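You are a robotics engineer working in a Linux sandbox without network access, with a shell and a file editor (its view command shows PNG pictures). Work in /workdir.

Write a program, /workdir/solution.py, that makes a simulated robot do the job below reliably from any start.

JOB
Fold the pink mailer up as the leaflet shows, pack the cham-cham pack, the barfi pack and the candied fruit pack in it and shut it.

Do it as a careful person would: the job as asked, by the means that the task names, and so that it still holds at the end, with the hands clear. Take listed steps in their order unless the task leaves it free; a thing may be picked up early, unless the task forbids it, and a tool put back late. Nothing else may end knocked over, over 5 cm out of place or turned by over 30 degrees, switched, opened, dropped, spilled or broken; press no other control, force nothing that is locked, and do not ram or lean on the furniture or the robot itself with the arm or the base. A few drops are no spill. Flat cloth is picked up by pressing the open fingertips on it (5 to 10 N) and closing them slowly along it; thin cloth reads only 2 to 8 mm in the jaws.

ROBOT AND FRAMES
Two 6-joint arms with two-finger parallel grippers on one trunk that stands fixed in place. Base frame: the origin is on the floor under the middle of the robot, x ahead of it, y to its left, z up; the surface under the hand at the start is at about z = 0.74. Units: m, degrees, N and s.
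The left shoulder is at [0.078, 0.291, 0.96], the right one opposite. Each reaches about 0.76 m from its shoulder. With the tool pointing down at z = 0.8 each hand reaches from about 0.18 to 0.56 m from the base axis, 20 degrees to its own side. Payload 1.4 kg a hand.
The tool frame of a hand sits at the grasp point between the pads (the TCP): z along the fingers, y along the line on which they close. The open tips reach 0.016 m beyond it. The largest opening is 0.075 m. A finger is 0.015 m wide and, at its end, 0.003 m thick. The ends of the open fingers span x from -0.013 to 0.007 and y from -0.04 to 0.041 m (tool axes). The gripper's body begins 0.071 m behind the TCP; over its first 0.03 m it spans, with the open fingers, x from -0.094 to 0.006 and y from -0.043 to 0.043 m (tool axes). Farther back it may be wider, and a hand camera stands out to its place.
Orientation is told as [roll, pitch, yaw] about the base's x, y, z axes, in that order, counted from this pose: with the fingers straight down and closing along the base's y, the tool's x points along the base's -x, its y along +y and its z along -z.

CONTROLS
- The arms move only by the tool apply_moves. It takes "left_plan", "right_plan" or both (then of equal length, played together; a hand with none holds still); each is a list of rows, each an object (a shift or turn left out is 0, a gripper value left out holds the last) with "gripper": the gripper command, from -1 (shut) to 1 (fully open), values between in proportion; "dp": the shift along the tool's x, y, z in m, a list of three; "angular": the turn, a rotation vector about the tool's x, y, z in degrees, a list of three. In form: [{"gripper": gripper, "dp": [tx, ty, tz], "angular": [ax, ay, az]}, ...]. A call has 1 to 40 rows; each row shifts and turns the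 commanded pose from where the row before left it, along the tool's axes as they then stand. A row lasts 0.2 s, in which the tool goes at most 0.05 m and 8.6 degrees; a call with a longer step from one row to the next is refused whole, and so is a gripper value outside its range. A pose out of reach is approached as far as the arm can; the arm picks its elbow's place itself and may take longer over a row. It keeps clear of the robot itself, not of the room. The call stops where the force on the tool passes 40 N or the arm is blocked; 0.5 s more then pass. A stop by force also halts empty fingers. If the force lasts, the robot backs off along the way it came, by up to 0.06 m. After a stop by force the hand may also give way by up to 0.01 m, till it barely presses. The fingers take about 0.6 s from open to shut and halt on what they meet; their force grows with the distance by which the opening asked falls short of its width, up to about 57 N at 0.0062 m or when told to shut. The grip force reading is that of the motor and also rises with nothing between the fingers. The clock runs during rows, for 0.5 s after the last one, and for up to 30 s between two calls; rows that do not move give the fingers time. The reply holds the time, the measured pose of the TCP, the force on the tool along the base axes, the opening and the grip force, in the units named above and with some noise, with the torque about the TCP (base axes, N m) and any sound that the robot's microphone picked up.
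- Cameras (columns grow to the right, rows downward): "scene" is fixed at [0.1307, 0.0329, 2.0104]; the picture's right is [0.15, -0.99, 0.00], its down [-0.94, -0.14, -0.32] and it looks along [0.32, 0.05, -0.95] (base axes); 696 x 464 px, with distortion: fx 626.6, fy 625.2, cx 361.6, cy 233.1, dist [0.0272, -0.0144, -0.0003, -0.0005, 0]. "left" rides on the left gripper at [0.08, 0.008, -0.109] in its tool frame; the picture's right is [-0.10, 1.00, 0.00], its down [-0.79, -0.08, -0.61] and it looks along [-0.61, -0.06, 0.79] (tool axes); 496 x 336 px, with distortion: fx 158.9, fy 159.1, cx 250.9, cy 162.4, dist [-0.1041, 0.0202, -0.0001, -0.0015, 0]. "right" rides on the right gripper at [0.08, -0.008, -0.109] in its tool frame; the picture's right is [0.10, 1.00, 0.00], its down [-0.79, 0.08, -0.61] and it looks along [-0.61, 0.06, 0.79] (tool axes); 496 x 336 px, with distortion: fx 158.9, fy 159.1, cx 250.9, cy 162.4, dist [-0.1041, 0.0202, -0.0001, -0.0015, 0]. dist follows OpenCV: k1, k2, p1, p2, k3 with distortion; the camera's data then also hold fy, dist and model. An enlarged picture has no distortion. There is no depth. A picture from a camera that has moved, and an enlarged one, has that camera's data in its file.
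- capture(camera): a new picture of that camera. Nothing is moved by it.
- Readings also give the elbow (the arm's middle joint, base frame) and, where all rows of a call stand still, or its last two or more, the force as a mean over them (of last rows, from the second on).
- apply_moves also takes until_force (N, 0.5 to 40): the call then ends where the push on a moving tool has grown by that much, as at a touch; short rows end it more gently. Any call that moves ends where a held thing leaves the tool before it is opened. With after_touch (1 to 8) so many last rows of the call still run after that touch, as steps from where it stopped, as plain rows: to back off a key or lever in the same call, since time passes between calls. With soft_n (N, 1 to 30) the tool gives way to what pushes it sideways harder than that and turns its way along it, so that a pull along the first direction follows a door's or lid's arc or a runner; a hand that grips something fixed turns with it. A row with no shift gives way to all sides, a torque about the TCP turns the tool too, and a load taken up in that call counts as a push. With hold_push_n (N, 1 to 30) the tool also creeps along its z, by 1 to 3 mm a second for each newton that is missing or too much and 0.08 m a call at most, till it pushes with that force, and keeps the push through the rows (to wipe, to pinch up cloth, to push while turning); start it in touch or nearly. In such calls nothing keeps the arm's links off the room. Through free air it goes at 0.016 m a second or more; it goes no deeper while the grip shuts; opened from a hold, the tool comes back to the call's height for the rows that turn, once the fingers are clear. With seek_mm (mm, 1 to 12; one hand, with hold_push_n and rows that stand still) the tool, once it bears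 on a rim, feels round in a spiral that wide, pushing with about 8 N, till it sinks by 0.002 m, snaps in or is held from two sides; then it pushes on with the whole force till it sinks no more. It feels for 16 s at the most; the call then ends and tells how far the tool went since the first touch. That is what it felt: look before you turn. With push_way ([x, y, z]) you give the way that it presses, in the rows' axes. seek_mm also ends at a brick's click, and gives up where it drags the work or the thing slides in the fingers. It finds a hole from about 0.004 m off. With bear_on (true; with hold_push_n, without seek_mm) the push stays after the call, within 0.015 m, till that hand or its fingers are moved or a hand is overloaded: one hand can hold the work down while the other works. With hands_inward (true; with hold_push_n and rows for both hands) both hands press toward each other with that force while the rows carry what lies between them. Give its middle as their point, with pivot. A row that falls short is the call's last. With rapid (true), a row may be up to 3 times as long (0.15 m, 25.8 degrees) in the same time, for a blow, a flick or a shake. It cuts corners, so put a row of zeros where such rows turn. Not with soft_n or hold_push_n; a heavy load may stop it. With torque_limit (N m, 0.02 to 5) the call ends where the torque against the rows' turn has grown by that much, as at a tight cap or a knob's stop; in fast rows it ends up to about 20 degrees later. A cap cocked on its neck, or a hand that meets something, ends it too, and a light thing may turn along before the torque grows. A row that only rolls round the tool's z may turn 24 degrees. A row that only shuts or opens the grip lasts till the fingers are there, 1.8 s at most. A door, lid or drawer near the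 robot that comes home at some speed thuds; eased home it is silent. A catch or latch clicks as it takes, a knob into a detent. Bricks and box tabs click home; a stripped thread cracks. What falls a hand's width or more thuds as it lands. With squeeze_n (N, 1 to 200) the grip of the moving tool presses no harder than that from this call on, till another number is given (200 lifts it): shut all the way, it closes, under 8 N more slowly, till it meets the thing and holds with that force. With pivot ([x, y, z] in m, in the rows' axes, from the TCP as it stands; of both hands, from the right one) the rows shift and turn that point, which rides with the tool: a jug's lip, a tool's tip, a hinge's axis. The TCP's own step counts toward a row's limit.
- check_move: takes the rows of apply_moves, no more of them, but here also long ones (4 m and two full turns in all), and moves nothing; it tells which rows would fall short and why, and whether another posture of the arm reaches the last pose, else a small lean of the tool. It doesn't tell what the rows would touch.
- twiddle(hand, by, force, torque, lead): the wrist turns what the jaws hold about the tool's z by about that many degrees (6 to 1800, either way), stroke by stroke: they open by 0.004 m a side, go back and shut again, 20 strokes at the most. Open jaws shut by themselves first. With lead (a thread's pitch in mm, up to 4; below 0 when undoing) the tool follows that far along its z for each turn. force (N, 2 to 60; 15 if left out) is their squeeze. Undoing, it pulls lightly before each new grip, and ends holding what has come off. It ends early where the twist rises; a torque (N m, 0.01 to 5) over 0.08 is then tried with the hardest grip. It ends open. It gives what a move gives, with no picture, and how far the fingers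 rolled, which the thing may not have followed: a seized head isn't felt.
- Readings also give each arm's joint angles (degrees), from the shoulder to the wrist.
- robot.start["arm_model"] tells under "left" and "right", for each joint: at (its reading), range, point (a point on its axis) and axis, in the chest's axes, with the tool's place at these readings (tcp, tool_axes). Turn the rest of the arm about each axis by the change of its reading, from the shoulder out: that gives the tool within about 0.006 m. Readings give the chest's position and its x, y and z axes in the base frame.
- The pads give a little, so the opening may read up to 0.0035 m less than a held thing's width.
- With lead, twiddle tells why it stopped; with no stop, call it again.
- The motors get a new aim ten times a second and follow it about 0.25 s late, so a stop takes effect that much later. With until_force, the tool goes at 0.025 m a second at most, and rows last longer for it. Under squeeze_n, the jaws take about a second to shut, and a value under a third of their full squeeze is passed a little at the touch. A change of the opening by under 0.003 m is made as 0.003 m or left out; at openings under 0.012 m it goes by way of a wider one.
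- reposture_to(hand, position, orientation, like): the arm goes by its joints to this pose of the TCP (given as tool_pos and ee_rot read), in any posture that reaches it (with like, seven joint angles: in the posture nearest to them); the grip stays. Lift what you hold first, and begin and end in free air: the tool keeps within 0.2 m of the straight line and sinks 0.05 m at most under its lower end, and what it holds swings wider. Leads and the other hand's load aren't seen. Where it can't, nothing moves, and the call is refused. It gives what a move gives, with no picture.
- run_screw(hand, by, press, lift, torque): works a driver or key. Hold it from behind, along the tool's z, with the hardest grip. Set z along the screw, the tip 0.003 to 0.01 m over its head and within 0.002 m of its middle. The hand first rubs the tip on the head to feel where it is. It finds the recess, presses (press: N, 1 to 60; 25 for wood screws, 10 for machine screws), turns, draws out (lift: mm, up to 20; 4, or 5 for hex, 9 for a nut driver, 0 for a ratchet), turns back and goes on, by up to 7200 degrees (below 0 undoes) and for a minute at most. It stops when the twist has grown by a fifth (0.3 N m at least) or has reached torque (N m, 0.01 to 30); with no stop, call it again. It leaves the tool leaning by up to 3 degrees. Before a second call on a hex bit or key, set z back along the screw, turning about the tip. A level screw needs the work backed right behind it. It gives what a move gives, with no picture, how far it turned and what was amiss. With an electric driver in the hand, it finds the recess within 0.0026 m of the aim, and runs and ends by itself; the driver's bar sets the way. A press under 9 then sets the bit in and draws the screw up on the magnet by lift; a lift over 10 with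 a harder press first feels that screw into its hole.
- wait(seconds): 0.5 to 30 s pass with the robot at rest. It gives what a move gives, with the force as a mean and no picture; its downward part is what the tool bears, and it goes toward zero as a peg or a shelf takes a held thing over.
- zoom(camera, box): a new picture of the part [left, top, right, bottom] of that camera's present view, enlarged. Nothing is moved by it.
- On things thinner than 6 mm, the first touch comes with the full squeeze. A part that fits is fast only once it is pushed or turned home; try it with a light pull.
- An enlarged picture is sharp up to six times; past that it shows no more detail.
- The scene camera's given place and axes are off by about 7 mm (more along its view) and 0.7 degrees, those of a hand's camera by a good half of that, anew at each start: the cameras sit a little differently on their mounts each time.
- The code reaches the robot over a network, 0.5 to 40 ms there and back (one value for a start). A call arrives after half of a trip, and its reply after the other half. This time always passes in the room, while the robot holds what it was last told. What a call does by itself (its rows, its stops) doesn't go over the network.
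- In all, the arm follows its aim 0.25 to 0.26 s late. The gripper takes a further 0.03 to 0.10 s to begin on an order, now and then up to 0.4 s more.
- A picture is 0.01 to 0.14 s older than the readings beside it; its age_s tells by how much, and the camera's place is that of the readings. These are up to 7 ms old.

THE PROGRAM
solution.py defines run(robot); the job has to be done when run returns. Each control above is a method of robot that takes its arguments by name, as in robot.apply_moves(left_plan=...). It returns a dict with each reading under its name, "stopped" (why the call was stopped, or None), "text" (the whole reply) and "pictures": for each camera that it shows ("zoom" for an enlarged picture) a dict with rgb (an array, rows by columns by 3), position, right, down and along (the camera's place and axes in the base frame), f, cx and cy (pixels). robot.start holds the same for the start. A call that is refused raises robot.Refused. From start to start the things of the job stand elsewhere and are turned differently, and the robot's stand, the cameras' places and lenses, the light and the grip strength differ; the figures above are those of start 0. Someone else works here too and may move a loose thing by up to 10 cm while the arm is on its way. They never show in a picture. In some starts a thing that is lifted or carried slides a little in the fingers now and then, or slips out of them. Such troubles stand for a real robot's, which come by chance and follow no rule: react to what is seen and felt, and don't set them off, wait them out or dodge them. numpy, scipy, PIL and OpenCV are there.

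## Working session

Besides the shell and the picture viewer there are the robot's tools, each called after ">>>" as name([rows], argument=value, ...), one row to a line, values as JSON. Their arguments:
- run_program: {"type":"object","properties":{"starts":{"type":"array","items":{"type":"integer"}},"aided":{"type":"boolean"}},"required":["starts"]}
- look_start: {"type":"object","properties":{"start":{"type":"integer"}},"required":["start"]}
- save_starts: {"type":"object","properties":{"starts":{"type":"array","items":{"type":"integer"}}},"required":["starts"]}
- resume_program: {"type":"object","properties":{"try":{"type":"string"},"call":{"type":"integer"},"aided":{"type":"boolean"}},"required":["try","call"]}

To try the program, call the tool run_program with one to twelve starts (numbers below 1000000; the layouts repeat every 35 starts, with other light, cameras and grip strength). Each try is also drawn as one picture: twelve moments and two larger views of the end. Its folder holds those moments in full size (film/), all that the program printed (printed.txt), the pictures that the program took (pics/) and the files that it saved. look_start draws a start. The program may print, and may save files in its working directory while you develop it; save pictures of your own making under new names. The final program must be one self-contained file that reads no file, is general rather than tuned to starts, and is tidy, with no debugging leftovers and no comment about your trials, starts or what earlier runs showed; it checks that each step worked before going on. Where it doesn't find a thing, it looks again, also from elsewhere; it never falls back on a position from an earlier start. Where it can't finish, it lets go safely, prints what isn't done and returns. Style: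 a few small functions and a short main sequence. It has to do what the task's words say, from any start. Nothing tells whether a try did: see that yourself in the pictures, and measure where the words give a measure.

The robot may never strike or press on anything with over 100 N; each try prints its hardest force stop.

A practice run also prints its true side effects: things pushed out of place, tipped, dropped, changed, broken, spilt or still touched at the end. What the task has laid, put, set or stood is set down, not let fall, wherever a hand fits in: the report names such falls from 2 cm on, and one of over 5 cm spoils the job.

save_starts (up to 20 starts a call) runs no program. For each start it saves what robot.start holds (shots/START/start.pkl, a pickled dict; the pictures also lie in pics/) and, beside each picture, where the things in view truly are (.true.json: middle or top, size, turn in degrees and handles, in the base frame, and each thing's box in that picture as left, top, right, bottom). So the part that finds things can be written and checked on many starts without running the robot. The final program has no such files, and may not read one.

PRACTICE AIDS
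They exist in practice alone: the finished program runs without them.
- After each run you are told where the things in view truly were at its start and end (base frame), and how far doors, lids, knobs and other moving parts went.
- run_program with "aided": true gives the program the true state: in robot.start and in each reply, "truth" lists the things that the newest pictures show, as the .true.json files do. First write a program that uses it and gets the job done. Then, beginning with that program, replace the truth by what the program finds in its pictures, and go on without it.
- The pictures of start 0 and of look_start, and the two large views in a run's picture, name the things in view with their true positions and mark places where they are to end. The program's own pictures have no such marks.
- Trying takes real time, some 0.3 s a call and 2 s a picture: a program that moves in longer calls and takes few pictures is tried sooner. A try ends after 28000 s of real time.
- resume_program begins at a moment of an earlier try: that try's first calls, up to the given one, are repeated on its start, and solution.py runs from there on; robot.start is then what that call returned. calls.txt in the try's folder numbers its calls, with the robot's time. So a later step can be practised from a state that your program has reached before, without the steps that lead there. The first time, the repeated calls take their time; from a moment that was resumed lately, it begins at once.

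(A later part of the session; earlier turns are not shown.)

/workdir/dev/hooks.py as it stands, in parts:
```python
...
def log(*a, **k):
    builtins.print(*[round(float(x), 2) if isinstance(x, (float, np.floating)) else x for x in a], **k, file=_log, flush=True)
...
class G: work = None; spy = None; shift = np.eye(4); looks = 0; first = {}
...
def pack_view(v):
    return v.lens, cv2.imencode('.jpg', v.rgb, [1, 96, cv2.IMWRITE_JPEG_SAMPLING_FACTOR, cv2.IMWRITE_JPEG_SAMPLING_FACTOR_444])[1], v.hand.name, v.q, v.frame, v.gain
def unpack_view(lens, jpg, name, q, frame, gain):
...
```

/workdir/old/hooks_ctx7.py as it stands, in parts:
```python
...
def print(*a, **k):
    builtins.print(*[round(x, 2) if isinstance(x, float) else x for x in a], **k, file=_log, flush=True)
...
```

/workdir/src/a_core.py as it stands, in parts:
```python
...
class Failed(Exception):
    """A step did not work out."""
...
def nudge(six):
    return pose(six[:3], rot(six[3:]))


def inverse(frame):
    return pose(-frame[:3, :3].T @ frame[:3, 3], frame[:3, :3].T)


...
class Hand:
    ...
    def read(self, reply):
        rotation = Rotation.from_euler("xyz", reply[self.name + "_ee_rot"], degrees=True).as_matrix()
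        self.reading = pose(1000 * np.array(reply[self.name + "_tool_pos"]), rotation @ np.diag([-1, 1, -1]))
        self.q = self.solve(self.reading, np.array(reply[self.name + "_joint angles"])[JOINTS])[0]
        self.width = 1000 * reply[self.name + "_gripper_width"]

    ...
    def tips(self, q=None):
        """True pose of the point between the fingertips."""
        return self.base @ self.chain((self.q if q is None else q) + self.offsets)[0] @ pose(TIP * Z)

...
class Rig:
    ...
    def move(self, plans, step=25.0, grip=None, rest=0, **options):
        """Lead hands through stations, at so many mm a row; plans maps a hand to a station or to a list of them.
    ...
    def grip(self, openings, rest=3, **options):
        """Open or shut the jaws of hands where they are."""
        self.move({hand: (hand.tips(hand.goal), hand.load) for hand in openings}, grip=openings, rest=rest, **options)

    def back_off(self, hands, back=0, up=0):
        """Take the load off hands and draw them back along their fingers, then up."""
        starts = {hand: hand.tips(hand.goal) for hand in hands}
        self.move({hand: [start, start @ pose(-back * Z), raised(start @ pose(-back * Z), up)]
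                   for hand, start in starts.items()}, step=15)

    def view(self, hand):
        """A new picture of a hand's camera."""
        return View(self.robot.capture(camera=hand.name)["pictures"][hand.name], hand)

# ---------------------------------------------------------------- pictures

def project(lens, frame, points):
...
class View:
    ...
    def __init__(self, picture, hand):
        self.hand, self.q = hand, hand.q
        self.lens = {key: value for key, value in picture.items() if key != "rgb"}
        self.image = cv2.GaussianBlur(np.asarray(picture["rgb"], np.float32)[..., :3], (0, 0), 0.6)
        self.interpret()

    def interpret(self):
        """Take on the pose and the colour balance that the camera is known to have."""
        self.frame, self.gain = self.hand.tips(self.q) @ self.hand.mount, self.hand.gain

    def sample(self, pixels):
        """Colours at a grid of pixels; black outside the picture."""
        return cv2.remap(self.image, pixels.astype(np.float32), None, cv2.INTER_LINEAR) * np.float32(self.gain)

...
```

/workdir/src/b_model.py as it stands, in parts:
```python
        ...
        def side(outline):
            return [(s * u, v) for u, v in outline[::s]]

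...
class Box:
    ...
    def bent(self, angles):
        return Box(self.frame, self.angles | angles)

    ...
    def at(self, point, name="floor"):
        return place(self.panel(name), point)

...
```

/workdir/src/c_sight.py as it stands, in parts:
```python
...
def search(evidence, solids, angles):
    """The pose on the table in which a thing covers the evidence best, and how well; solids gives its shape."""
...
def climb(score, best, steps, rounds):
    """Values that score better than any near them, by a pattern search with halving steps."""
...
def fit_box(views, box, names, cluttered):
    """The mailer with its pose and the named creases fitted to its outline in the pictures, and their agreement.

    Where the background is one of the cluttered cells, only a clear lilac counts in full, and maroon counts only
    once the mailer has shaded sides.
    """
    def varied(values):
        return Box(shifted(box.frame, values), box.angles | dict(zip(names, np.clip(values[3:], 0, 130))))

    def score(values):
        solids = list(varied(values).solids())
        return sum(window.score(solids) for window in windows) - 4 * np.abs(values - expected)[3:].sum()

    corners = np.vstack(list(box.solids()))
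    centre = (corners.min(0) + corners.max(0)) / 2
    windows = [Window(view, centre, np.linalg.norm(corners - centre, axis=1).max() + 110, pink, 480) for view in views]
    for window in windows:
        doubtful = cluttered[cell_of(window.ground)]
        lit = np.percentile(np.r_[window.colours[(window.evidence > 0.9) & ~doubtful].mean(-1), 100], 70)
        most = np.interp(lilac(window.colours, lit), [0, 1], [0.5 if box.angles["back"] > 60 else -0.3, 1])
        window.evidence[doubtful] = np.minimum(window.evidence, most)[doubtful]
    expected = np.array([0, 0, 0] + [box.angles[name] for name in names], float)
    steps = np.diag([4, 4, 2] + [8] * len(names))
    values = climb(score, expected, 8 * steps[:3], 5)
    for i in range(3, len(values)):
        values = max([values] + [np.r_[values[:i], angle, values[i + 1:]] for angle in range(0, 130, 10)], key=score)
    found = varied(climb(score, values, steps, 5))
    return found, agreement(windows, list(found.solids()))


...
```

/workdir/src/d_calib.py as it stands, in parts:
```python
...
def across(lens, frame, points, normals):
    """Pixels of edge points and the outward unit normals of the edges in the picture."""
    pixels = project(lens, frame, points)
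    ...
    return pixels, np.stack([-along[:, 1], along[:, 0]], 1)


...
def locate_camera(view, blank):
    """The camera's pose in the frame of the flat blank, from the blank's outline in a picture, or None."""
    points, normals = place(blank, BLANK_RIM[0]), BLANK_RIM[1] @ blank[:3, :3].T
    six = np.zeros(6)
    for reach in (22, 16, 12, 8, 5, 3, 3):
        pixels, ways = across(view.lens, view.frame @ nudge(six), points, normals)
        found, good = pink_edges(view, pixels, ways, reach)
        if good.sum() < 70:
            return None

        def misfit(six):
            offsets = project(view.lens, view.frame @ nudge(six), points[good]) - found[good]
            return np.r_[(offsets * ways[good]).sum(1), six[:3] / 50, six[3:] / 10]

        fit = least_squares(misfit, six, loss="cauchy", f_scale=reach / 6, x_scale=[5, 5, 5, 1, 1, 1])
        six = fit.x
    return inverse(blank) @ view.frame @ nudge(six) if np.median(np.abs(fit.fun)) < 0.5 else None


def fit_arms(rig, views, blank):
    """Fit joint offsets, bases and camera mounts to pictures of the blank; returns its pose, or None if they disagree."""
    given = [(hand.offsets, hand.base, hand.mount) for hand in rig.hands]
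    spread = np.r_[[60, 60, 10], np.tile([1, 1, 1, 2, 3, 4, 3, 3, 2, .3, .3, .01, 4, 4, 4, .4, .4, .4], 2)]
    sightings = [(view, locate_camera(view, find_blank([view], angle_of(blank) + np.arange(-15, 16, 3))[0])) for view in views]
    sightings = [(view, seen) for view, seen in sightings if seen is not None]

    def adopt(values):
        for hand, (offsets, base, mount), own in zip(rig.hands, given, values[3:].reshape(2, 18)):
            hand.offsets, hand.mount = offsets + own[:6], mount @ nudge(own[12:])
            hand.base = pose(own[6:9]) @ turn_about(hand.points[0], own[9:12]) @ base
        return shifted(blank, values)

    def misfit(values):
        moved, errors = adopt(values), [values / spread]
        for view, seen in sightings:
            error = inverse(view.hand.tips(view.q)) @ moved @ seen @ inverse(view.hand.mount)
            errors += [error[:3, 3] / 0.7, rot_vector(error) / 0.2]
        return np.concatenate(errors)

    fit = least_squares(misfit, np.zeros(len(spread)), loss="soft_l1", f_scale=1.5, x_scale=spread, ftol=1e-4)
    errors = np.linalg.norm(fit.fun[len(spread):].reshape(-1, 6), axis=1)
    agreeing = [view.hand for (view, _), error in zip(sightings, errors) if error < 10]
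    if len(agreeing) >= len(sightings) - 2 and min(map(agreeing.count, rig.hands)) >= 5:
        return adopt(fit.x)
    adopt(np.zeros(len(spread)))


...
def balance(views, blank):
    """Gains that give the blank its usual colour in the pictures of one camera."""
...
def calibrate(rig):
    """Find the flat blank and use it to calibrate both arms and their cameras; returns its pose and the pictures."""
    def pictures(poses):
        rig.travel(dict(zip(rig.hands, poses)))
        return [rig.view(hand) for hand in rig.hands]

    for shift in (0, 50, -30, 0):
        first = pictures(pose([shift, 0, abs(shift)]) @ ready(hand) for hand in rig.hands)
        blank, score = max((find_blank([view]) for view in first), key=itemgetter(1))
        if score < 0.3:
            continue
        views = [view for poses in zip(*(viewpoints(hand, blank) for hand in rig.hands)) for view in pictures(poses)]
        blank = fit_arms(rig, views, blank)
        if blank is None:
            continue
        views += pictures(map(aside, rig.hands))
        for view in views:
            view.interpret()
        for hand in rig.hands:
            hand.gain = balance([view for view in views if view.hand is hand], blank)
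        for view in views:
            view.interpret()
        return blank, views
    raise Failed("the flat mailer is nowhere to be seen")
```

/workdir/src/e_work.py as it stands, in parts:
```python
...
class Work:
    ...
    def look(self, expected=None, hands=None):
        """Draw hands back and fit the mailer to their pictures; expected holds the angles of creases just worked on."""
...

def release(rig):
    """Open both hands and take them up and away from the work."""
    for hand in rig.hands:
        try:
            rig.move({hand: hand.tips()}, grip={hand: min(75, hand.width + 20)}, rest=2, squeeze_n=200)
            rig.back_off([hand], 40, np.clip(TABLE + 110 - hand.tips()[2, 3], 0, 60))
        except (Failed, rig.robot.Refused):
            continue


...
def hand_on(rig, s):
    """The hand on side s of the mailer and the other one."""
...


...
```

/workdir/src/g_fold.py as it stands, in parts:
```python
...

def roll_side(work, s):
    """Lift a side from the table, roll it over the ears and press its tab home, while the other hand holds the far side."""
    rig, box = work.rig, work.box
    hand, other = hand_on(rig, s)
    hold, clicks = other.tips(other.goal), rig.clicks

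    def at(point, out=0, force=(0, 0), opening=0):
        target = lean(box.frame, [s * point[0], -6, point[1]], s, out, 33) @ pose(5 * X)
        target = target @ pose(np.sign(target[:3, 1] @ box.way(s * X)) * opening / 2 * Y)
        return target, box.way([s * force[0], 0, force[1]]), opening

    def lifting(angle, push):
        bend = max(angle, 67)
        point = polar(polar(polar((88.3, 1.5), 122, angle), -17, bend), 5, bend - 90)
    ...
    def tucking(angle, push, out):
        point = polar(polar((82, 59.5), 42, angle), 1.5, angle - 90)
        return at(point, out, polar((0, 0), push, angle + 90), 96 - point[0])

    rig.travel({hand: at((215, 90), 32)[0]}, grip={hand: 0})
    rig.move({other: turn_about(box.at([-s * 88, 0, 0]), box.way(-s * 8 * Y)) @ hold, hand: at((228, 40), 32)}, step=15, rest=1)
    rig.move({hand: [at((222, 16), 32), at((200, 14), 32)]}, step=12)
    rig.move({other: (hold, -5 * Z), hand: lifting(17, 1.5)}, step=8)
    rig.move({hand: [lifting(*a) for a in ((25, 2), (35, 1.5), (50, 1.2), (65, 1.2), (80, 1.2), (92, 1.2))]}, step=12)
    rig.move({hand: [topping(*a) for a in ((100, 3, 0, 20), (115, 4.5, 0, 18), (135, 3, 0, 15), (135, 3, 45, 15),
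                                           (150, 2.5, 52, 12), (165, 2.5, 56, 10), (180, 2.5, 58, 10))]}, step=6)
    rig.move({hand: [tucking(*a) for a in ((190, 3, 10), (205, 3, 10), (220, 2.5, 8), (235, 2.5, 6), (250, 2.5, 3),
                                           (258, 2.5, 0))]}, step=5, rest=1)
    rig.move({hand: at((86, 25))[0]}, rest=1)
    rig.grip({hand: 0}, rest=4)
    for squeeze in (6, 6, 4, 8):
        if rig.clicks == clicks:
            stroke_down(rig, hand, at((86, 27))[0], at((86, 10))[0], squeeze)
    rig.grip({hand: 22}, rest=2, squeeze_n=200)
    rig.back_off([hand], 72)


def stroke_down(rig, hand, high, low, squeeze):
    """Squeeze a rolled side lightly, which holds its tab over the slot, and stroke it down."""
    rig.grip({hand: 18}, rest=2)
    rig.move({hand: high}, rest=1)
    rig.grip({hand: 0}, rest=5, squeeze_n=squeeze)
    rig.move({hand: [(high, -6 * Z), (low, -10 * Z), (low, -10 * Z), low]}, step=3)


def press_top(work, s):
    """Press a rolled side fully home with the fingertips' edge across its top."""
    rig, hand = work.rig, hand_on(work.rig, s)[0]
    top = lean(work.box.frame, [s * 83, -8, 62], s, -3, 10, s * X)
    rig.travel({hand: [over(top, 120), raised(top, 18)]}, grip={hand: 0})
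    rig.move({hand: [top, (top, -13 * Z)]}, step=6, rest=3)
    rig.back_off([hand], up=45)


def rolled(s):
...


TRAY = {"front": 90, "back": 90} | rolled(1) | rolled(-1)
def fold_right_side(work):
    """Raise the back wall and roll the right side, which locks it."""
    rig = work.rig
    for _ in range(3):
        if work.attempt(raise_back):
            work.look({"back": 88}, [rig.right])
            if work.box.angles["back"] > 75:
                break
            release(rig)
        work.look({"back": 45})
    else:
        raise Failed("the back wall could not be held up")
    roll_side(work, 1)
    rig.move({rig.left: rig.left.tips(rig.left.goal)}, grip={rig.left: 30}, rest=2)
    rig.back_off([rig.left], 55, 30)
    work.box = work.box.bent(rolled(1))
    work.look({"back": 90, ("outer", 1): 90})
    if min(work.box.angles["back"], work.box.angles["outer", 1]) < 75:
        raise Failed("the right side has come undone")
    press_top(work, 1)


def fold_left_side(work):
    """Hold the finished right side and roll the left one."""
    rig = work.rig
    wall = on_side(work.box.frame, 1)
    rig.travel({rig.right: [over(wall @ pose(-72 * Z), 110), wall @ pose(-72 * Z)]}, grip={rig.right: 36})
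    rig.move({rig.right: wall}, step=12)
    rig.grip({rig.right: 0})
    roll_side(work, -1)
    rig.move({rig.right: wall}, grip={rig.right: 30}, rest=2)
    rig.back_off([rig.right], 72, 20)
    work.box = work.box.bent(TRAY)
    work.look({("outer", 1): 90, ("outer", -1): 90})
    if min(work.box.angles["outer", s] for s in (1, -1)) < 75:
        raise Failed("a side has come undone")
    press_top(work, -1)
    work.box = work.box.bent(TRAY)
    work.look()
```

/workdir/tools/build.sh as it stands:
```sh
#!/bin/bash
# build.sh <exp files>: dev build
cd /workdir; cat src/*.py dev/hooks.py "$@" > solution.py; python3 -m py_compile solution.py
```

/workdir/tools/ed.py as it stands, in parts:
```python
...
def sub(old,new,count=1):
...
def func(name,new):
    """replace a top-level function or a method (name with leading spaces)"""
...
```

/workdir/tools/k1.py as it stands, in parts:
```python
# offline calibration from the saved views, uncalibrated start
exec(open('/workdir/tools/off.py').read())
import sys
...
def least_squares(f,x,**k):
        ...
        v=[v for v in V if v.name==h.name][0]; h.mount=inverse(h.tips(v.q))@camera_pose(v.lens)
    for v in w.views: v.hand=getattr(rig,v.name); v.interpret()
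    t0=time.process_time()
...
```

```bash
cd /workdir; cat > /tmp/e.py <<'E'
import sys; sys.path.insert(0,'/workdir/tools')
from ed import *
sub('''        self.interpret()

    def interpret(self):
        """Take on the pose and the colour balance that the camera is known to have."""
        self.frame, self.gain = self.hand.tips(self.q) @ self.hand.mount, self.hand.gain
''','''
    @property
    def frame(self):
        """The camera's pose by the hand's present calibration."""
        return self.hand.tips(self.q) @ self.hand.mount
''')
sub('np.float32(self.gain)','np.float32(self.hand.gain)')
sub('''        for view in views:
            view.interpret()
        for hand in rig.hands:
            hand.gain = balance([view for view in views if view.hand is hand], blank)
        for view in views:
            view.interpret()
''','''        for hand in rig.hands:
            hand.gain = balance([view for view in views if view.hand is hand], blank)
''')
sub('''name], hand)

# ----''','''name], hand)


# ----''')
sub('''    six = np.zeros(6)
    for reach in (22, 16, 12, 8, 5, 3, 3):
        pixels, ways = across(view.lens, view.frame @ nudge(six), points, normals)''','''    frame, six = view.frame, np.zeros(6)
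    for reach in (22, 16, 12, 8, 5, 3, 3):
        pixels, ways = across(view.lens, frame @ nudge(six), points, normals)''')
sub('offsets = project(view.lens, view.frame @ nudge(six), points[good])','offsets = project(view.lens, frame @ nudge(six), points[good])')
sub('return inverse(blank) @ view.frame @ nudge(six) if','return inverse(blank) @ frame @ nudge(six) if')
sub('''            error = inverse(view.hand.tips(view.q)) @ moved @ seen @ inverse(view.hand.mount)
''','''            error = view.hand.mount @ inverse(view.frame) @ moved @ seen @ inverse(view.hand.mount)
''')
sub('''    fit = least_squares(misfit, np.zeros(len(spread)), loss="soft_l1", f_scale=1.5, x_scale=spread, ftol=1e-4)
''','''    fit = least_squares(misfit, np.zeros(len(spread)), loss="soft_l1", f_scale=1.5, x_scale=spread, ftol=1e-3)
    fit = least_squares(misfit, fit.x, loss="cauchy", f_scale=3, x_scale=spread, ftol=1e-3)
''')
sub('''    values = climb(score, expected, 8 * steps[:3], 5)
''','''    starts = [expected + 16 * (i * steps[0] + j * steps[1]) for i in (0, -1, 1) for j in (0, -1, 1)]
    values = climb(score, max(starts, key=score), 8 * steps[:3], 5)
''')
E
python3 /tmp/e.py; sed -i 's/v.frame, v.gain$/v.frame, v.hand.gain/; s/v.q, v.frame, v.gain/v.q, v.frame, v.hand.gain/' dev/hooks.py; sed -i 's/; v.interpret()//' tools/k1.py
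python3 tools/k1.py '068_start[23]*' | cut -c1-12,80-; python3 tools/k1.py '069_start1[2]*'| cut -c1-12,80-
sed -n '/CHECKPOINT fold_left_side/,$p' runs/072_start52/log.txt | cut -c1-260
```

```text
068_start21  [2.6 3.4 3.7 6. ] blank[-0. -0.4 -0. ] tips [0.6 0.1] 5s
068_start27 r [ 2.6 4.5 5.3 15.6] blank[0.3 0.2 0. ] tips [0.8 0.2] 5s
068_start28  -7] n16 err [2.2 3.2 3.4 3.7] blank[0.1 0.3 0. ] tips [0.5 0.1] 7s
068_start31 -2] n15 err [ 2.4 3.7 4.2 41.4] blank[ 0.5 0.1 -0.1] tips [1.1 0.3] 6s
069_start12  n16 err [ 2.8 4.  5.5 33.5] blank[-0.3 0.3 0. ] tips [0.5 0.1] 5s
CHECKPOINT fold_left_side call 187 t 420.9 cpu17
#188 t426 fold_left_side:1586 r[86 -40 72] e[0 -2 0] r0 w36.0 | [401 -4 y-90] F88 B87 rfe89 rbe89 rw1 ro90 rt93 ri86 lfe90 lbe90 lo1
#189 t428 fold_left_side:1587 r[87 9 18] e[0 -1 0] r0 w36.0 | [401 -4 y-90] F88 B87 rfe89 rbe89 rw1 ro90 rt93 ri86 lfe90 lbe90 lo1
#190 t429 fold_left_side:1588 r[87 9 18] e[0 0 0] r0 w8.6 | [401 -3 y-90] F88 B87 rfe90 rbe90 rw1 ro90 rt93 ri87 lfe90 lbe90 lo1
#191 t431 roll_side:1518 l[-212 -8 88] e[0 0 0] r1 w0.0 | [401 -3 y-90] F88 B87 rfe90 rbe90 rw1 ro90 rt93 ri87 lfe90 lbe90 lo1
#192 t433 roll_side:1519 r[89 10 19] e[0 0 1] r0 w8.6 l[-227 -11 37] e[-1 -2 -1] r0 w0.0 | [401 -4 y-91] t8 F88 B87 rfe89 rbe89 rw1 ro90 rt93 ri87 lfe90 lbe90
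#193 t434 roll_side:1520 l[-200 -12 10] e[-2 -1 -2] r1 w0.0 | [402 -5 y-91] t8 F88 B87 rfe89 rbe89 rw1 ro90 rt93 ri87 lfe90 lbe90
#194 t436 roll_side:1521 r[87 8 17] e[1 -2 -1] r1 w8.6 l[-195 -11 21] e[6 -2 4] r2 w0.0 | [401 -5 y-91] t1 F88 B87 rfe90 rbe90 rw1 ro90 rt93 ri87 lfe90 lbe90 lo13 lt7 li6
#195 t439 roll_side:1522 l[-85 -10 105] e[3 0 1] r1 w0.0 | [401 -5 y-91] F88 B87 rfe90 rbe90 rw1 ro90 rt94 ri87 lfe90 lbe90 lo89 lt6 li6
#196 t443 roll_side:1523 l[-64 -10 68] e[6 -1 12] r1 w56.2 | [401 -6 y-91] F88 B87 rfe90 rbe90 rw1 ro90 rt93 ri87 lfe90 lbe90 lo90 lt70 li11
#197 t446 roll_side:1525 l[-80 -10 60] e[10 18 44] r6 w25.0 | [412 -13 y-95] F88 B87 rfe90 rbe90 rw1 ro90 rt94 ri87 lfe90 lbe90 lo90 lt87 li10
#198 t447 roll_side:1527 l[-78 -9 63] e[13 19 41] r6 w25.0 | [412 -13 y-95] F88 B87 rfe90 rbe90 rw1 ro90 rt94 ri87 lfe90 lbe90 lo90 lt87 li8
#199 t449 roll_side:1528 l[-86 -6 64] e[6 23 41] r6 w0.0 | [413 -14 y-95] F88 B87 rfe90 rbe90 rw1 ro90 rt94 ri87 lfe91 lbe89 lo86 lt98 li2
#200 t450 stroke_down:1538 l[-82 -5 64] e[10 24 42] r6 w18.0 | [413 -14 y-95] F88 B87 rfe90 rbe90 rw1 ro90 rt94 ri87 lfe90 lbe88 lo79 lt99 li2
#201 t451 stroke_down:1539 l[-82 -5 64] e[10 24 40] r6 w18.0 | [413 -14 y-95] F88 B87 rfe90 rbe90 rw1 ro90 rt94 ri87 lfe90 lbe88 lo79 lt99 li2
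#202 t454 stroke_down:1540 l[-85 -5 64] e[7 24 39] r6 w0.5 | [413 -14 y-95] F88 B87 rfe90 rbe90 rw1 ro90 rt94 ri87 lfe91 lbe98 lo84 lt98 li2
  STOP 203 stopped in row 10 (left hand): the force on the tool passed its limit at 44 N (the readings are from after the stop); the commanded pose is now the measured one
#203 t456 stroke_down:1541 l[-87 -4 67] e[0 0 0] r0 w0.0 | [415 -15 y-96] F88 B87 rfe90 rbe90 rw1 ro90 rt94 ri87 lfe92 lbe98 lo83 lt93 li2
GIVEN UP 203 stopped in row 10 (left hand): the force on the tool passed its limit at 44 N (the readings are from after the stop); the commanded pose is now the measured one | run:1898 > fold_left_side:1589 > roll_side:1531 > stroke_down:1541 > _move:1810 > mo
#204 t457 release:952 l[-86 -4 67] e[1 0 0] r0 w19.9 | [415 -15 y-96] F88 B87 rfe90 rbe90 rw1 ro90 rt94 ri87 lfe92 lbe97 lo90 lt89 li2
#205 t459 release:953 l[-84 -31 135] e[0 -2 -6] r2 w19.9 | [415 -14 y-95] F89 B87 rfe90 rbe90 rw1 ro90 rt94 ri87 lfe92 lbe97 lo90 lt57 li2
#206 t460 release:952 r[84 8 18] e[-2 -1 -1] r1 w28.6 | [414 -14 y-95] F89 B87 rfe89 rbe89 rw1 ro90 rt92 ri87 lfe92 lbe97 lo90 lt57 li2
#207 t463 release:953 r[83 -18 108] e[-3 0 0] r1 w28.6 | [414 -14 y-95] F89 B87 rfe89 rbe89 rw1 ro90 rt92 ri87 lfe92 lbe97 lo90 lt57 li2
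real 642.06 cpu 16.96
```

```bash
cd /workdir; cat > tools/rs.py <<'E'
import glob,re,sys
for f in sorted(sum((glob.glob('/workdir/runs/'+g+'/log.txt') for g in sys.argv[1:]),[])):
    L=open(f).read().split('\n'); seq=[]
    for l in L+['CHECKPOINT']:
        if 'roll_side:' in l or 'stroke_down:' in l or ('TEXT' in l and seq): seq.append(l)
        elif seq and ('CHECKPOINT' in l or 'GIVEN' in l):
            R=[x for x in seq if 'roll_side:' in x]; h=re.search(r' ([lr])\[',R[0])[1]; out=f[14:-8].replace('_start','/')+' '+h
            for x in R[4:9]:
                m=re.search(h+r'\[(.*?)\] e\[(.*?)\] r(\d+) w([\d.]+)',x); a=[re.search(' '+h+k+r'(-?\d+)',x) for k in 'oti']; a=[int(k[1]) if k else 0 for k in a]
                e=[int(k) for k in m[2].split()]; e[0]*=1 if h=='r' else -1
                out+=f" | e{e[0]:3d}{e[1]:3d}{e[2]:3d} w{float(m[4]):4.1f} {a[0]:2d} {a[1]:2d} {a[2]:3d}"
            n=sum('stroke_down' in x for x in seq)//4
            print(out,'strokes',n,'click' if any('click' in x for x in seq) else '-', re.search(r' B(\d+)',R[5])[0] if len(R)>5 and ' B' in R[5] else ''); seq=[]
E
python3 tools/rs.py '068_*' '069_*' '072_*'
```

```text
068/0 r | e -5  0  1 w 0.0 88  7   6 | e -3 -3 -3 w59.2 87 88  12 | e -2  0  2 w24.1 89 90  74 | e -6  1 -2 w24.1 89 89  73 | e -1 -1 -1 w 8.5 90 69 111 strokes 1 click  B88
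068/0 l | e -4  1  0 w 0.0 89  7   6 | e  0 -4 -3 w58.9 87 92  11 | e -3 -2  3 w25.0 89 98  63 | e -6 -1  0 w24.7 89 97  63 | e  1 -1  1 w 8.5 90 69 111 strokes 1 click  B88
068/1 r | e -3  0  2 w 0.0 85  7   6 | e -2 -1 -1 w56.4 83 90  12 | e -4  0  2 w24.3 89 94  68 | e -6  1  2 w24.3 89 93  67 | e -1  0  2 w 8.4 90 69 111 strokes 1 click  B87
068/1 l | e -5  1  1 w 0.0 89  6   6 | e -2 -2 -4 w59.1 87 93  11 | e -4 -1  2 w25.1 89 97  64 | e -7 -1 -1 w24.8 89 97  64 | e  0 -1  0 w 8.4 90 69 111 strokes 1 click  B87
068/10 r | e -4 -1  1 w 0.0 86  7   6 | e -2 -3 -3 w59.3 89 87  11 | e -3  0  0 w24.2 89 91  72 | e -6  1 -1 w24.2 89 91  71 | e -1  0  0 w 8.3 90 69 111 strokes 1 click  B87
068/10 l | e -3  0  2 w 0.0 87  7   6 | e -4 -5 -2 w59.0 89 90  11 | e -4 -5  1 w25.5 89 97  64 | e -6 -3 -1 w24.7 89 95  66 | e -1 -2 -1 w 8.3 90 69 111 strokes 1 click  B88
068/19 r | e -4 -1  2 w 0.0 87  7   6 | e -3 -4 -2 w56.3 88 88  12 | e -3  0  1 w24.1 89 91  72 | e -6  0 -1 w24.1 89 90  71 | e -1 -1  0 w 8.4 90 69 111 strokes 1 click  B87
068/19 l | e -2  2  1 w 0.0 88  7   6 | e -2 -2 -2 w58.8 89 89  11 | e -3 -1  2 w25.2 89 98  63 | e -5  0 -1 w24.9 89 97  64 | e  1  0  0 w 8.4 90 69 111 strokes 1 click  B87
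068/21 r | e -3  0  0 w 0.0 87  7   6 | e -1 -3 -2 w56.2 86 89  13 | e -2  1  2 w24.2 89 93  70 | e -5  1 -2 w24.2 89 93  70 | e  0  0 -1 w 8.3 90 69 111 strokes 2 click  B87
068/21 l | e -3  1  2 w 0.0 87  7   6 | e -2 -2  0 w56.4 85 89  12 | e -5  0  4 w24.2 89 94  68 | e -4  1  0 w23.9 89 94  68 | e  1  1  1 w 8.3 90 69 111 strokes 1 click  B87
068/27 r | e -2  0  3 w 0.0 86  7   6 | e -1 -3 -3 w56.4 87 89  13 | e -2  0  2 w24.3 89 91  72 | e -5  1 -2 w24.3 89 90  72 | e  0  0 -1 w 8.5 90 69 111 strokes 1 click  B86
068/27 l | e -2  0  3 w 0.0 87  7   6 | e -3 -3 -1 w56.3 88 88  12 | e -4  2  5 w24.4 89 80  83 | e -4  2  2 w24.4 88 79  83 | e  0  2  2 w 8.3 90 69 111 strokes 1 click  B87
068/28 r | e -4  0  2 w 0.0 87  7   6 | e -2 -2 -4 w59.2 87 90  12 | e -3  1  3 w24.3 89 94  68 | e -6  1 -2 w24.3 89 94  67 | e -1 -2  0 w 8.5 90 70 110 strokes 1 click  B88
068/28 l | e -2  0  2 w 0.0 86  7   6 | e -3 -2 -3 w59.2 89 90  10 | e -4  0  2 w25.2 89 98  62 | e -7  0 -1 w25.0 89 98  62 | e -1  1 -1 w 8.4 90 70 110 strokes 2 click  B88
068/31 r | e -3  0  0 w 0.0 88  7   6 | e -2 -2 -1 w59.0 85 90  12 | e -4  2  3 w24.3 89 95  66 | e -6  2 -2 w24.3 89 95  66 | e  0  1  0 w 8.5 90 70 111 strokes 3 click  B88
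068/31 l | e -1  2  3 w 0.0 85  7   6 | e  0 -2 -3 w59.2 85 94  11 | e -5 -2  2 w25.3 89 98  62 | e -7 -1  0 w24.8 89 97  64 | e  0 -1  0 w 8.5 90 70 110 strokes 1 click  B89
068/7 r | e -4  0  2 w 0.0 86  7   6 | e -3 -3 -2 w59.1 89 88  11 | e -4 -1  3 w24.1 89 91  72 | e -7  0  0 w24.1 89 91  71 | e -2  0  0 w 8.6 90 69 111 strokes 1 click  B86
068/7 l | e -3  0  1 w 0.0 87  7   6 | e -1 -2 -2 w56.2 86 90  12 | e -4 -1  2 w24.5 89 97  64 | e -6  0 -2 w24.5 89 97  64 | e  0  0 -1 w 8.6 90 71 110 strokes 2 click  B87
068/9 r | e -4  0  1 w 0.0 87  7   6 | e -4 -4 -1 w56.3 86 88  12 | e -2  0  1 w24.1 89 90  74 | e -5  1 -1 w24.1 89 88  73 | e -1  0  0 w 8.4 90 69 111 strokes 1 click  B87
068/9 l | e -3  1  1 w 0.0 88  7   6 | e -3 -2 -2 w56.3 86 90  12 | e -3 -2  2 w25.2 89 98  62 | e -6 -1 -2 w25.2 89 98  63 | e  0 -1 -1 w 8.4 90 70 110 strokes 2 click  B87
069/0 r | e  0 -1  2 w 0.0 85  7   6 | e -3 -4 -1 w56.3 86 85  13 | e -1 -1  1 w24.1 89 82  85 | e -7  1 -1 w24.1 89 80  82 | e -3  0  0 w 8.5 90 68 112 strokes 3 click  B86
069/0 l | e -3  1  2 w 0.0 88  7   6 | e -3 -3  0 w59.0 86 89  11 | e -4 -2  2 w25.4 89 98  63 | e -7 -1  0 w24.8 89 96  65 | e  0 -1 -1 w 8.5 90 70 110 strokes 1 click  B87
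069/10 r | e -3 -1  2 w 0.0 86  7   6 | e -3 -3 -3 w56.4 88 88  12 | e -3  0  1 w24.2 89 88  76 | e -8  1 -2 w24.2 89 87  75 | e -2 -1 -2 w 8.3 90 69 111 strokes 2 click  B87
069/10 l | e -4  0  0 w 0.0 89  7   6 | e -2 -4 -4 w56.4 87 93  11 | e -3 -4  0 w25.0 90 93  68 | e -5 -2 -3 w24.2 89 87  77 | e  0 -1 -1 w 8.3 90 70 110 strokes 1 click  B87
069/11 r | e -2 -1  2 w 0.0 85  7   6 | e -5 -3 -2 w56.3 88 87  12 | e -2  0  1 w24.0 89 87  78 | e -5  0 -1 w24.0 89 85  77 | e -1 -1 -1 w 8.3 90 69 111 strokes 1 click  B87
069/11 l | e -1 -1  1 w 0.0 88  7   6 | e  0 -3 -3 w56.3 85 94  12 | e -3 -2  3 w25.0 89 97  64 | e -6 -1 -2 w25.0 89 97  64 | e  0  0  0 w 8.3 90 69 111 strokes 2 click  B88
069/12 r | e -2 -1  1 w 0.0 86  7   6 | e -1 -4 -1 w58.9 87 90  14 | e -2 -2  2 w24.4 89 92  70 | e -6 -1 -3 w24.4 89 92  70 | e  0 -1 -1 w 8.4 90 69 111 strokes 2 click  B87
069/12 l | e -3  2  2 w 0.0 87  7   6 | e -3 -2 -2 w59.2 87 90  12 | e -4 -1  3 w24.9 89 98  62 | e -7 -1  0 w24.6 89 98  62 | e -2  0  0 w 8.3 90 69 111 strokes 1 click  B87
069/15 r | e -3 -1  2 w 0.0 87  7   6 | e  0 -3 -2 w58.9 85 90  12 | e -2  1  3 w24.8 89 93  70 | e -4  0  0 w24.8 89 90  73 | e  0  0  2 w 8.4 90 70 110 strokes 2 click  B87
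069/15 l | e -2  0  0 w 0.0 88  6   6 | e  0 -3 -3 w58.9 84 94  12 | e -3  1  1 w24.5 89 78  86 | e -4  2  1 w24.5 88 78  84 | e  0  1  0 w 8.4 90 68 112 strokes 1 click  B87
069/27 r | e -2  0  1 w 0.0 86  7   6 | e -2 -3 -1 w58.9 87 89  11 | e -4  2  2 w25.0 89 94  68 | e -6  1  1 w22.6 89 92  70 | e -1  0  2 w 8.5 90 70 110 strokes 1 click  B87
069/27 l | e -4  0  1 w 0.0 89  7   6 | e -2 -4 -3 w56.3 87 92  12 | e -2  0  1 w23.9 89 78  86 | e -2  0  0 w23.8 89 79  86 | e  1  0 -1 w 8.3 90 68 112 strokes 2 click  B88
069/28 r | e -4  1  2 w 0.0 86  7   6 | e -4 -2 -1 w56.4 85 89  13 | e -4  1  4 w24.4 89 93  70 | e -8  1  0 w24.4 89 92  68 | e -3 -1  2 w 8.5 90 68 112 strokes 3 click  B87
069/28 l | e -3  1  2 w 0.0 88  7   6 | e -2 -2 -2 w56.3 88 89  12 | e -3 -1  2 w25.3 89 98  62 | e -6 -1 -1 w25.0 89 98  63 | e  0 -1  0 w 8.5 90 70 110 strokes 1 click  B88
069/29 r | e -4  0  2 w 0.0 87  7   6 | e -5 -3 -1 w59.3 89 86  12 | e -4  0  2 w24.0 89 92  71 | e -7  1 -2 w24.2 89 92  70 | e -3 -2 -1 w 8.4 90 69 111 strokes 1 click  B87
069/29 l | e -3  0  2 w 0.0 88  7   6 | e -4 -2 -1 w56.4 87 89  12 | e -4 -2  3 w25.0 89 97  64 | e -7 -2 -1 w24.7 89 97  64 | e  0 -2  0 w 8.4 90 70 110 strokes 2 click  B87
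069/3 r | e -5  1  1 w 0.0 88  7   6 | e -3 -2 -1 w59.2 85 89  13 | e -4  0  2 w24.5 89 93  69 | e -6  1 -3 w24.5 89 93  69 | e -2  0 -2 w 8.5 90 69 111 strokes 1 click  B87
069/3 l | e -3 -1  2 w 0.0 87  7   6 | e -2 -3 -1 w59.2 85 88  11 | e -3 -2  3 w24.5 89 97  64 | e -5 -1 -2 w24.5 89 97  64 | e  0  0 -1 w 8.5 90 69 111 strokes 2 click  B87
069/32 r | e -2  0  2 w 0.0 85  7   6 | e -2 -3 -2 w56.2 86 88  12 | e -3  0  2 w24.4 89 90  74 | e -8  1  1 w24.3 89 89  71 | e -2  1  1 w 8.5 90 69 111 strokes 2 click  B86
069/32 l | e -1  1  3 w 0.0 86  7   6 | e -3 -4 -2 w56.2 86 92  12 | e -5 -2  2 w25.3 89 98  62 | e -7  0 -1 w25.1 89 97  64 | e -2  0  0 w 8.4 90 70 110 strokes 1 click  B87
069/7 r | e -3 -1  1 w 0.0 86  7   6 | e -3 -4 -3 w59.3 88 91  12 | e -4 -2  2 w24.1 89 91  73 | e -7 -1 -1 w24.1 89 90  72 | e -3 -1  0 w 8.4 90 68 112 strokes 2 click  B87
069/7 l | e -3  1  1 w 0.0 86  7   6 | e -3 -2 -1 w59.3 87 86  12 | e -5  0  3 w24.3 89 97  64 | e -8  1 -2 w24.3 89 97  64 | e -1  1 -1 w 8.4 90 69 111 strokes 1 click  B87
072/0 r | e -4  1  2 w 0.0 86  7   6 | e -5  0  2 w59.0 90 73  19 | e -2  1  1 w24.1 89 83  84 | e -7  3  3 w23.9 89 81  81 | e -3  2  2 w 8.5 90 68 112 strokes 3 click  B87
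072/0 l | e -3  1  1 w 0.0 88  7   6 | e -3 -2 -1 w56.3 88 90  12 | e -4  0  4 w24.7 89 97  64 | e -7  0 -1 w24.7 89 97  64 | e -1  1  0 w 8.5 90 69 111 strokes 2 click  B87
072/13 r | e -3  1  1 w 0.0 87  7   6 | e -2 -3 -2 w59.2 87 90  12 | e -2  0  2 w24.0 89 91  72 | e -5 -1 -1 w24.0 89 91  71 | e  0 -2  0 w 8.6 90 69 111 strokes 1 click  B88
072/13 l | e -2 -1  2 w 0.0 88  7   6 | e -2 -4 -2 w56.3 88 91  12 | e -4 -4  3 w25.3 89 98  62 | e -6 -2  1 w25.0 89 97  64 | e  0 -2  1 w 8.3 90 69 111 strokes 1 click  B88
072/37 r | e -3 -1  2 w 0.0 86  7   6 | e -3 -4 -2 w56.4 87 88  12 | e -2 -2  2 w24.5 89 90  74 | e -6 -1 -1 w24.5 89 89  72 | e  0 -2  0 w 8.6 90 71 110 strokes 1 click  B87
072/37 l | e -4 -1  1 w 0.0 88  7   6 | e -3 -3 -2 w59.0 89 90  11 | e -5 -2  2 w25.4 89 97  64 | e -8 -1 -2 w25.0 89 96  65 | e -1 -2 -1 w 8.4 90 70 110 strokes 1 click  B87
072/40 r | e -5 -2  0 w 0.0 86  7   6 | e -3 -3 -2 w59.2 84 88  13 | e -4 -1  2 w24.1 89 91  72 | e -7 -1 -1 w24.1 89 90  71 | e -2 -1 -1 w 8.5 90 69 111 strokes 2 click  B87
072/40 l | e -2 -1  1 w 0.0 87  6   6 | e -2 -4 -3 w58.9 86 93  11 | e -4  1  4 w24.1 89 79  85 | e -2  0  0 w24.1 89 79  86 | e  1  0  0 w 8.3 90 69 111 strokes 1 click  B87
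072/41 r | e -3  1 -1 w 0.0 86  7   6 | e -2 -3 -2 w59.2 88 86  12 | e -2  0  1 w24.1 89 86  80 | e -6  0 -1 w24.1 89 84  78 | e -2 -1  0 w 8.4 90 69 111 strokes 2 click  B86
072/41 l | e -2 -2  0 w 0.0 87  7   6 | e  0 -3 -3 w59.2 88 93  11 | e -3 -3  2 w25.5 89 98  63 | e -6 -1 -1 w24.9 89 96  65 | e -1 -1 -1 w 8.4 90 69 112 strokes 2 click  B87
072/43 r | e -4  0  2 w 0.0 87  7   6 | e -1 -2 -2 w56.1 86 91  12 | e -3  0  2 w24.6 89 94  68 | e -6  1 -3 w24.3 89 94  68 | e -1 -1 -2 w 8.4 90 69 111 strokes 1 click  B88
072/43 l | e -1  0  2 w 0.0 87  7   6 | e -1 -1 -1 w56.4 85 92  12 | e -3  0  3 w24.9 89 96  65 | e -5  0 -2 w24.9 89 96  65 | e  0  0  0 w 8.4 90 69 111 strokes 1 click  B88
072/49 r | e -3  0  2 w 0.0 86  7   6 | e -2 -3 -3 w59.0 88 89  11 | e -4  1  2 w24.1 89 93  69 | e -6  2 -1 w24.1 89 93  69 | e -1  0  0 w 8.3 90 69 112 strokes 1 click  B87
072/49 l | e -3  1  1 w 0.0 87  7   6 | e -1 -3 -2 w59.0 88 89  11 | e -4 -1  3 w24.5 89 97  64 | e -7  0 -1 w24.5 89 97  64 | e -1  0  0 w 8.3 90 70 111 strokes 1 click  B87
072/51 r | e -5  0  2 w 0.0 87  7   6 | e -4 -3 -1 w59.0 89 84  14 | e -2 -1  1 w24.1 89 87  78 | e -6  0 -1 w24.1 89 86  76 | e -2 -1  0 w 8.6 90 69 111 strokes 2 click  B87
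072/51 l | e -5  2  2 w 0.0 89  7   6 | e -2 -2 -2 w58.7 88 89  12 | e -2  1  2 w23.8 89 78  87 | e -3  1  1 w23.8 88 78  85 | e  1  2  1 w 8.3 90 70 110 strokes 1 click  B88
072/52 r | e -3 -1  1 w 0.0 86  7   6 | e -2 -4 -3 w56.2 85 89  15 | e -3 -1  1 w24.2 89 93  69 | e -6  0 -2 w24.2 89 93  70 | e -1 -1 -1 w 8.4 90 69 111 strokes 2 click  B87
072/52 l | e -3  0  1 w 0.0 89  6   6 | e -6 -1 12 w56.2 90 70  11 | e-10 18 44 w25.0 90 87  10 | e-13 19 41 w25.0 90 87   8 | e -6 23 41 w 0.0 86 98   2 strokes 1 -  B87
072/53 r | e -3  1  2 w 0.0 86  7   6 | e -3 -3 -1 w56.7 86 88  14 | e -5 -1  1 w24.3 89 91  72 | e -7  0 -2 w24.3 89 91  71 | e -1  0  0 w 8.4 90 70 110 strokes 1 click  B88
072/53 l | e -3  1  1 w 0.0 89  7   6 | e -2 -2 -3 w56.4 86 94  12 | e -3 -1  2 w25.4 89 98  63 | e -5  0 -3 w25.1 89 96  65 | e  1  0 -1 w 8.4 90 70 110 strokes 1 click  B88
```

```bash
cd /workdir; cat > /tmp/e.py <<'E'
import sys; sys.path.insert(0,'/workdir/tools')
from ed import *
func('    attempt','''
    def attempt(self, action, *arguments, hands=None):
        """Carry out an action; if the robot cannot finish it, its hands let go and draw back. Tells whether it finished."""
        try:
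            action(self, *arguments)
            return True
        except (Failed, self.rig.robot.Refused):
            release(self.rig, hands)
            return False
''')
sub('''def release(rig):
    """Open both hands and take them up and away from the work."""
    for hand in rig.hands:''','''def release(rig, hands=None):
    """Open both hands, or those named, and take them up and away from the work."""
    for hand in hands or rig.hands:''')
sub('''def roll_side(work, s):''','''def roll_side(work, s, hold):''')
sub('''    hold, clicks = other.tips(other.goal), rig.clicks
''','''    clicks = rig.clicks
''')
sub('96 - point[0])','np.interp(angle, [190, 220], [104, 96]) - point[0])')
sub('''(135, 3, 45, 15),
                                           (150, 2.5, 52, 12), (165, 2.5, 56, 10), (180, 2.5, 58, 10))]}, step=6)
''','''(135, 3, 56, 15),
                                           (150, 2.5, 63, 12), (165, 2.5, 67, 10), (180, 2.5, 68, 10))]}, step=6)
    check_down(hand)
''')
sub('''    rig.move({hand: at((86, 25))[0]}, rest=1)
    rig.grip({hand: 0}, rest=4)
    for squeeze in (6, 6, 4, 8):
''','''    check_down(hand)
    rig.move({hand: at((86, 25))[0]}, rest=1)
    rig.grip({hand: 0}, rest=4)
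    if not 7 < hand.width < 12:
        raise Failed("the side is not rolled over its ears")
    for squeeze in (6, 5, 4, 8, 3, 6, 4):
''')
sub('''def stroke_down(rig''','''def check_down(hand):
    if (hand.tips() - hand.tips(hand.goal))[2, 3] > 10:
        raise Failed("a finger is held up")


def stroke_down(rig''')
sub('''def press_top(work, s):''','''def lock_side(work, s):
    """Roll a side till its tab clicks home; only then does the other hand let go of the far side."""
    rig, clicks = work.rig, work.rig.clicks
    hand, other = hand_on(rig, s)
    hold = other.tips(other.goal)
    for _ in range(3):
        work.attempt(roll_side, s, hold, hands=[hand])
        if rig.clicks > clicks:
            break
        rig.move({other: hold})
        work.look({("outer", s): 55, ("top", s): 45, ("inner", s): 30}, [hand])
    rig.move({other: hold}, grip={other: 30}, rest=2)
    rig.back_off([other], 72, 20)
    work.box = work.box.bent(rolled(s))
    work.look({"back": 90, ("outer", s): 90})
    if min(work.box.angles["back"], work.box.angles["outer", s]) < 75:
        raise Failed("a side does not stay rolled")
    press_top(work, s)


def press_top(work, s):''')
sub('''    roll_side(work, 1)
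    rig.move({rig.left: rig.left.tips(rig.left.goal)}, grip={rig.left: 30}, rest=2)
    rig.back_off([rig.left], 55, 30)
    work.box = work.box.bent(rolled(1))
    work.look({"back": 90, ("outer", 1): 90})
    if min(work.box.angles["back"], work.box.angles["outer", 1]) < 75:
        raise Failed("the right side has come undone")
    press_top(work, 1)
''','''    lock_side(work, 1)
''')
sub('''    roll_side(work, -1)
    rig.move({rig.right: wall}, grip={rig.right: 30}, rest=2)
    rig.back_off([rig.right], 72, 20)
    work.box = work.box.bent(TRAY)
    work.look({("outer", 1): 90, ("outer", -1): 90})
    if min(work.box.angles["outer", s] for s in (1, -1)) < 75:
        raise Failed("a side has come undone")
    press_top(work, -1)
''','''    lock_side(work, -1)
''')
E
python3 /tmp/e.py
cat > dev/x.py <<'E'
RESUME, UNTIL = ('072_start52','fold_left_side'), 'pack_all'
_cd = check_down; G.cd = 0
def check_down(hand):
    G.cd += 1
    if G.cd == 1: raise Failed('abort for test')
    _cd(hand)
E
tools/build.sh dev/x.py; head -3 runs/072_start52/calls.txt
```

```text
1 3.2 s apply_moves
2 3.3 s capture
3 3.3 s capture
```

>>> resume_program(try="072_start52", call=187, aided=true)

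```text
start 52: the program ran to its end; ended at 520 s after 51 calls; force stops 0; side effects: none; picture: runs/075_start52/film.png
truly, at the start (base frame, m): pink mailer middle [0.362, -0.003, 0.741], turned -67.0 degrees; cham-cham pack middle [0.399, -0.304, 0.752], turned -172.0 degrees; pink mailer inside top [0.366, -0.001, 0.743], turned -67.0 degrees; barfi pack middle [0.296, 0.319, 0.75], turned 78.0 degrees; candied fruit pack middle [0.529, -0.223, 0.75], turned 13.0 degrees; pink mailer left outer wall middle [0.316, 0.105, 0.741], turned to -0.0 degrees (shut 90.0, open 0.0); pink mailer left wall top middle [0.304, 0.135, 0.741], turned to -0.0 degrees (shut 90.0, open 0.0); pink mailer left inner wall middle [0.291, 0.164, 0.741], turned to -0.0 degrees (shut 90.0, open 0.0); pink mailer left front ear middle [0.247, 0.065, 0.741], turned to -0.0 degrees (shut 90.0, open 0.0); pink mailer left back ear middle [0.393, 0.127, 0.741], turned to 0.0 degrees (shut 90.0, open 0.0); pink mailer front wall middle [0.288, -0.034, 0.741], turned to 0.0 degrees (shut 90.0, open 0.0); pink mailer back wall middle [0.436, 0.028, 0.741], turned to -0.0 degrees (shut 90.0, open 0.0); pink mailer right front ear middle [0.331, -0.133, 0.741], turned to -0.0 degrees (shut 90.0, open 0.0); pink mailer left lid wing middle [0.471, 0.149, 0.741], turned to 0.0 degrees (shut 90.0, open 0.0); pink mailer right outer wall middle [0.408, -0.111, 0.741], turned to -0.0 degrees (shut 90.0, open 0.0); pink mailer right wall top middle [0.42, -0.141, 0.741], turned to -0.0 degrees (shut 90.0, open 0.0)
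truly, at the end (base frame, m): pink mailer middle [0.406, 0.0, 0.741], turned -90.0 degrees; cham-cham pack middle [0.399, -0.304, 0.752], turned -172.0 degrees; pink mailer inside top [0.41, 0.0, 0.743], turned -90.0 degrees; barfi pack middle [0.296, 0.319, 0.75], turned 78.0 degrees; candied fruit pack middle [0.529, -0.223, 0.75], turned 13.0 degrees; pink mailer right lid wing middle [0.462, -0.099, 0.85], turned to 0.6 degrees (shut 90.0, open 0.0); pink mailer left lid wing middle [0.463, 0.097, 0.85], turned to 0.5 degrees (shut 90.0, open 0.0); pink mailer left inner wall middle [0.407, 0.143, 0.784], turned to 5.5 degrees (shut 90.0, open 0.0); pink mailer right wall top middle [0.406, -0.086, 0.799], turned to 92.2 degrees (shut 90.0, open 0.0); pink mailer tuck flap middle [0.466, -0.001, 0.924], turned to -0.0 degrees (shut 90.0, open 0.0); pink mailer left wall top middle [0.407, 0.145, 0.752], turned to 83.0 degrees (shut 90.0, open 0.0); pink mailer left front ear middle [0.377, 0.085, 0.77], turned to 88.9 degrees (shut 90.0, open 0.0); pink mailer right outer wall middle [0.406, -0.089, 0.771], turned to 89.5 degrees (shut 90.0, open 0.0); brass pillar sleeve middle [0.374, -0.377, 0.789], turned -90.0 degrees; pink mailer right inner wall middle [0.406, -0.082, 0.771], turned to 87.1 degrees (shut 90.0, open 0.0); pink mailer left outer wall middle [0.407, 0.117, 0.745], turned to 7.2 degrees (shut 90.0, open 0.0)
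truly, parts that move: pink mailer left outer wall turns from 90 (shut) to 0 (open) degrees: -0 at the start, -5.5 to 89.7 on the way, 7.2 at the end; pink mailer left wall top turns from 90 (shut) to 0 (open) degrees: -0 at the start, -0 to 157.5 on the way, 83 at the end; pink mailer left inner wall turns from 90 (shut) to 0 (open) degrees: -0 at the start, -0 to 18.3 on the way, 5.5 at the end; pink mailer left front ear turns from 90 (shut) to 0 (open) degrees: -0 at the start, -17.1 to 154.8 on the way, 88.9 at the end; pink mailer left back ear turns from 90 (shut) to 0 (open) degrees: 0 at the start, 0 to 163.8 on the way, 97.3 at the end; pink mailer front wall turns from 90 (shut) to 0 (open) degrees: 0 at the start, 0 to 142.5 on the way, 88.1 at the end; pink mailer back wall turns from 90 (shut) to 0 (open) degrees: -0 at the start, -0 to 87.4 on the way, 87.4 at the end; pink mailer right front ear turns from 90 (shut) to 0 (open) degrees: -0 at the start, -17.1 to 155.2 on the way, 89.4 at the end
given up: a side does not stay rolled
```

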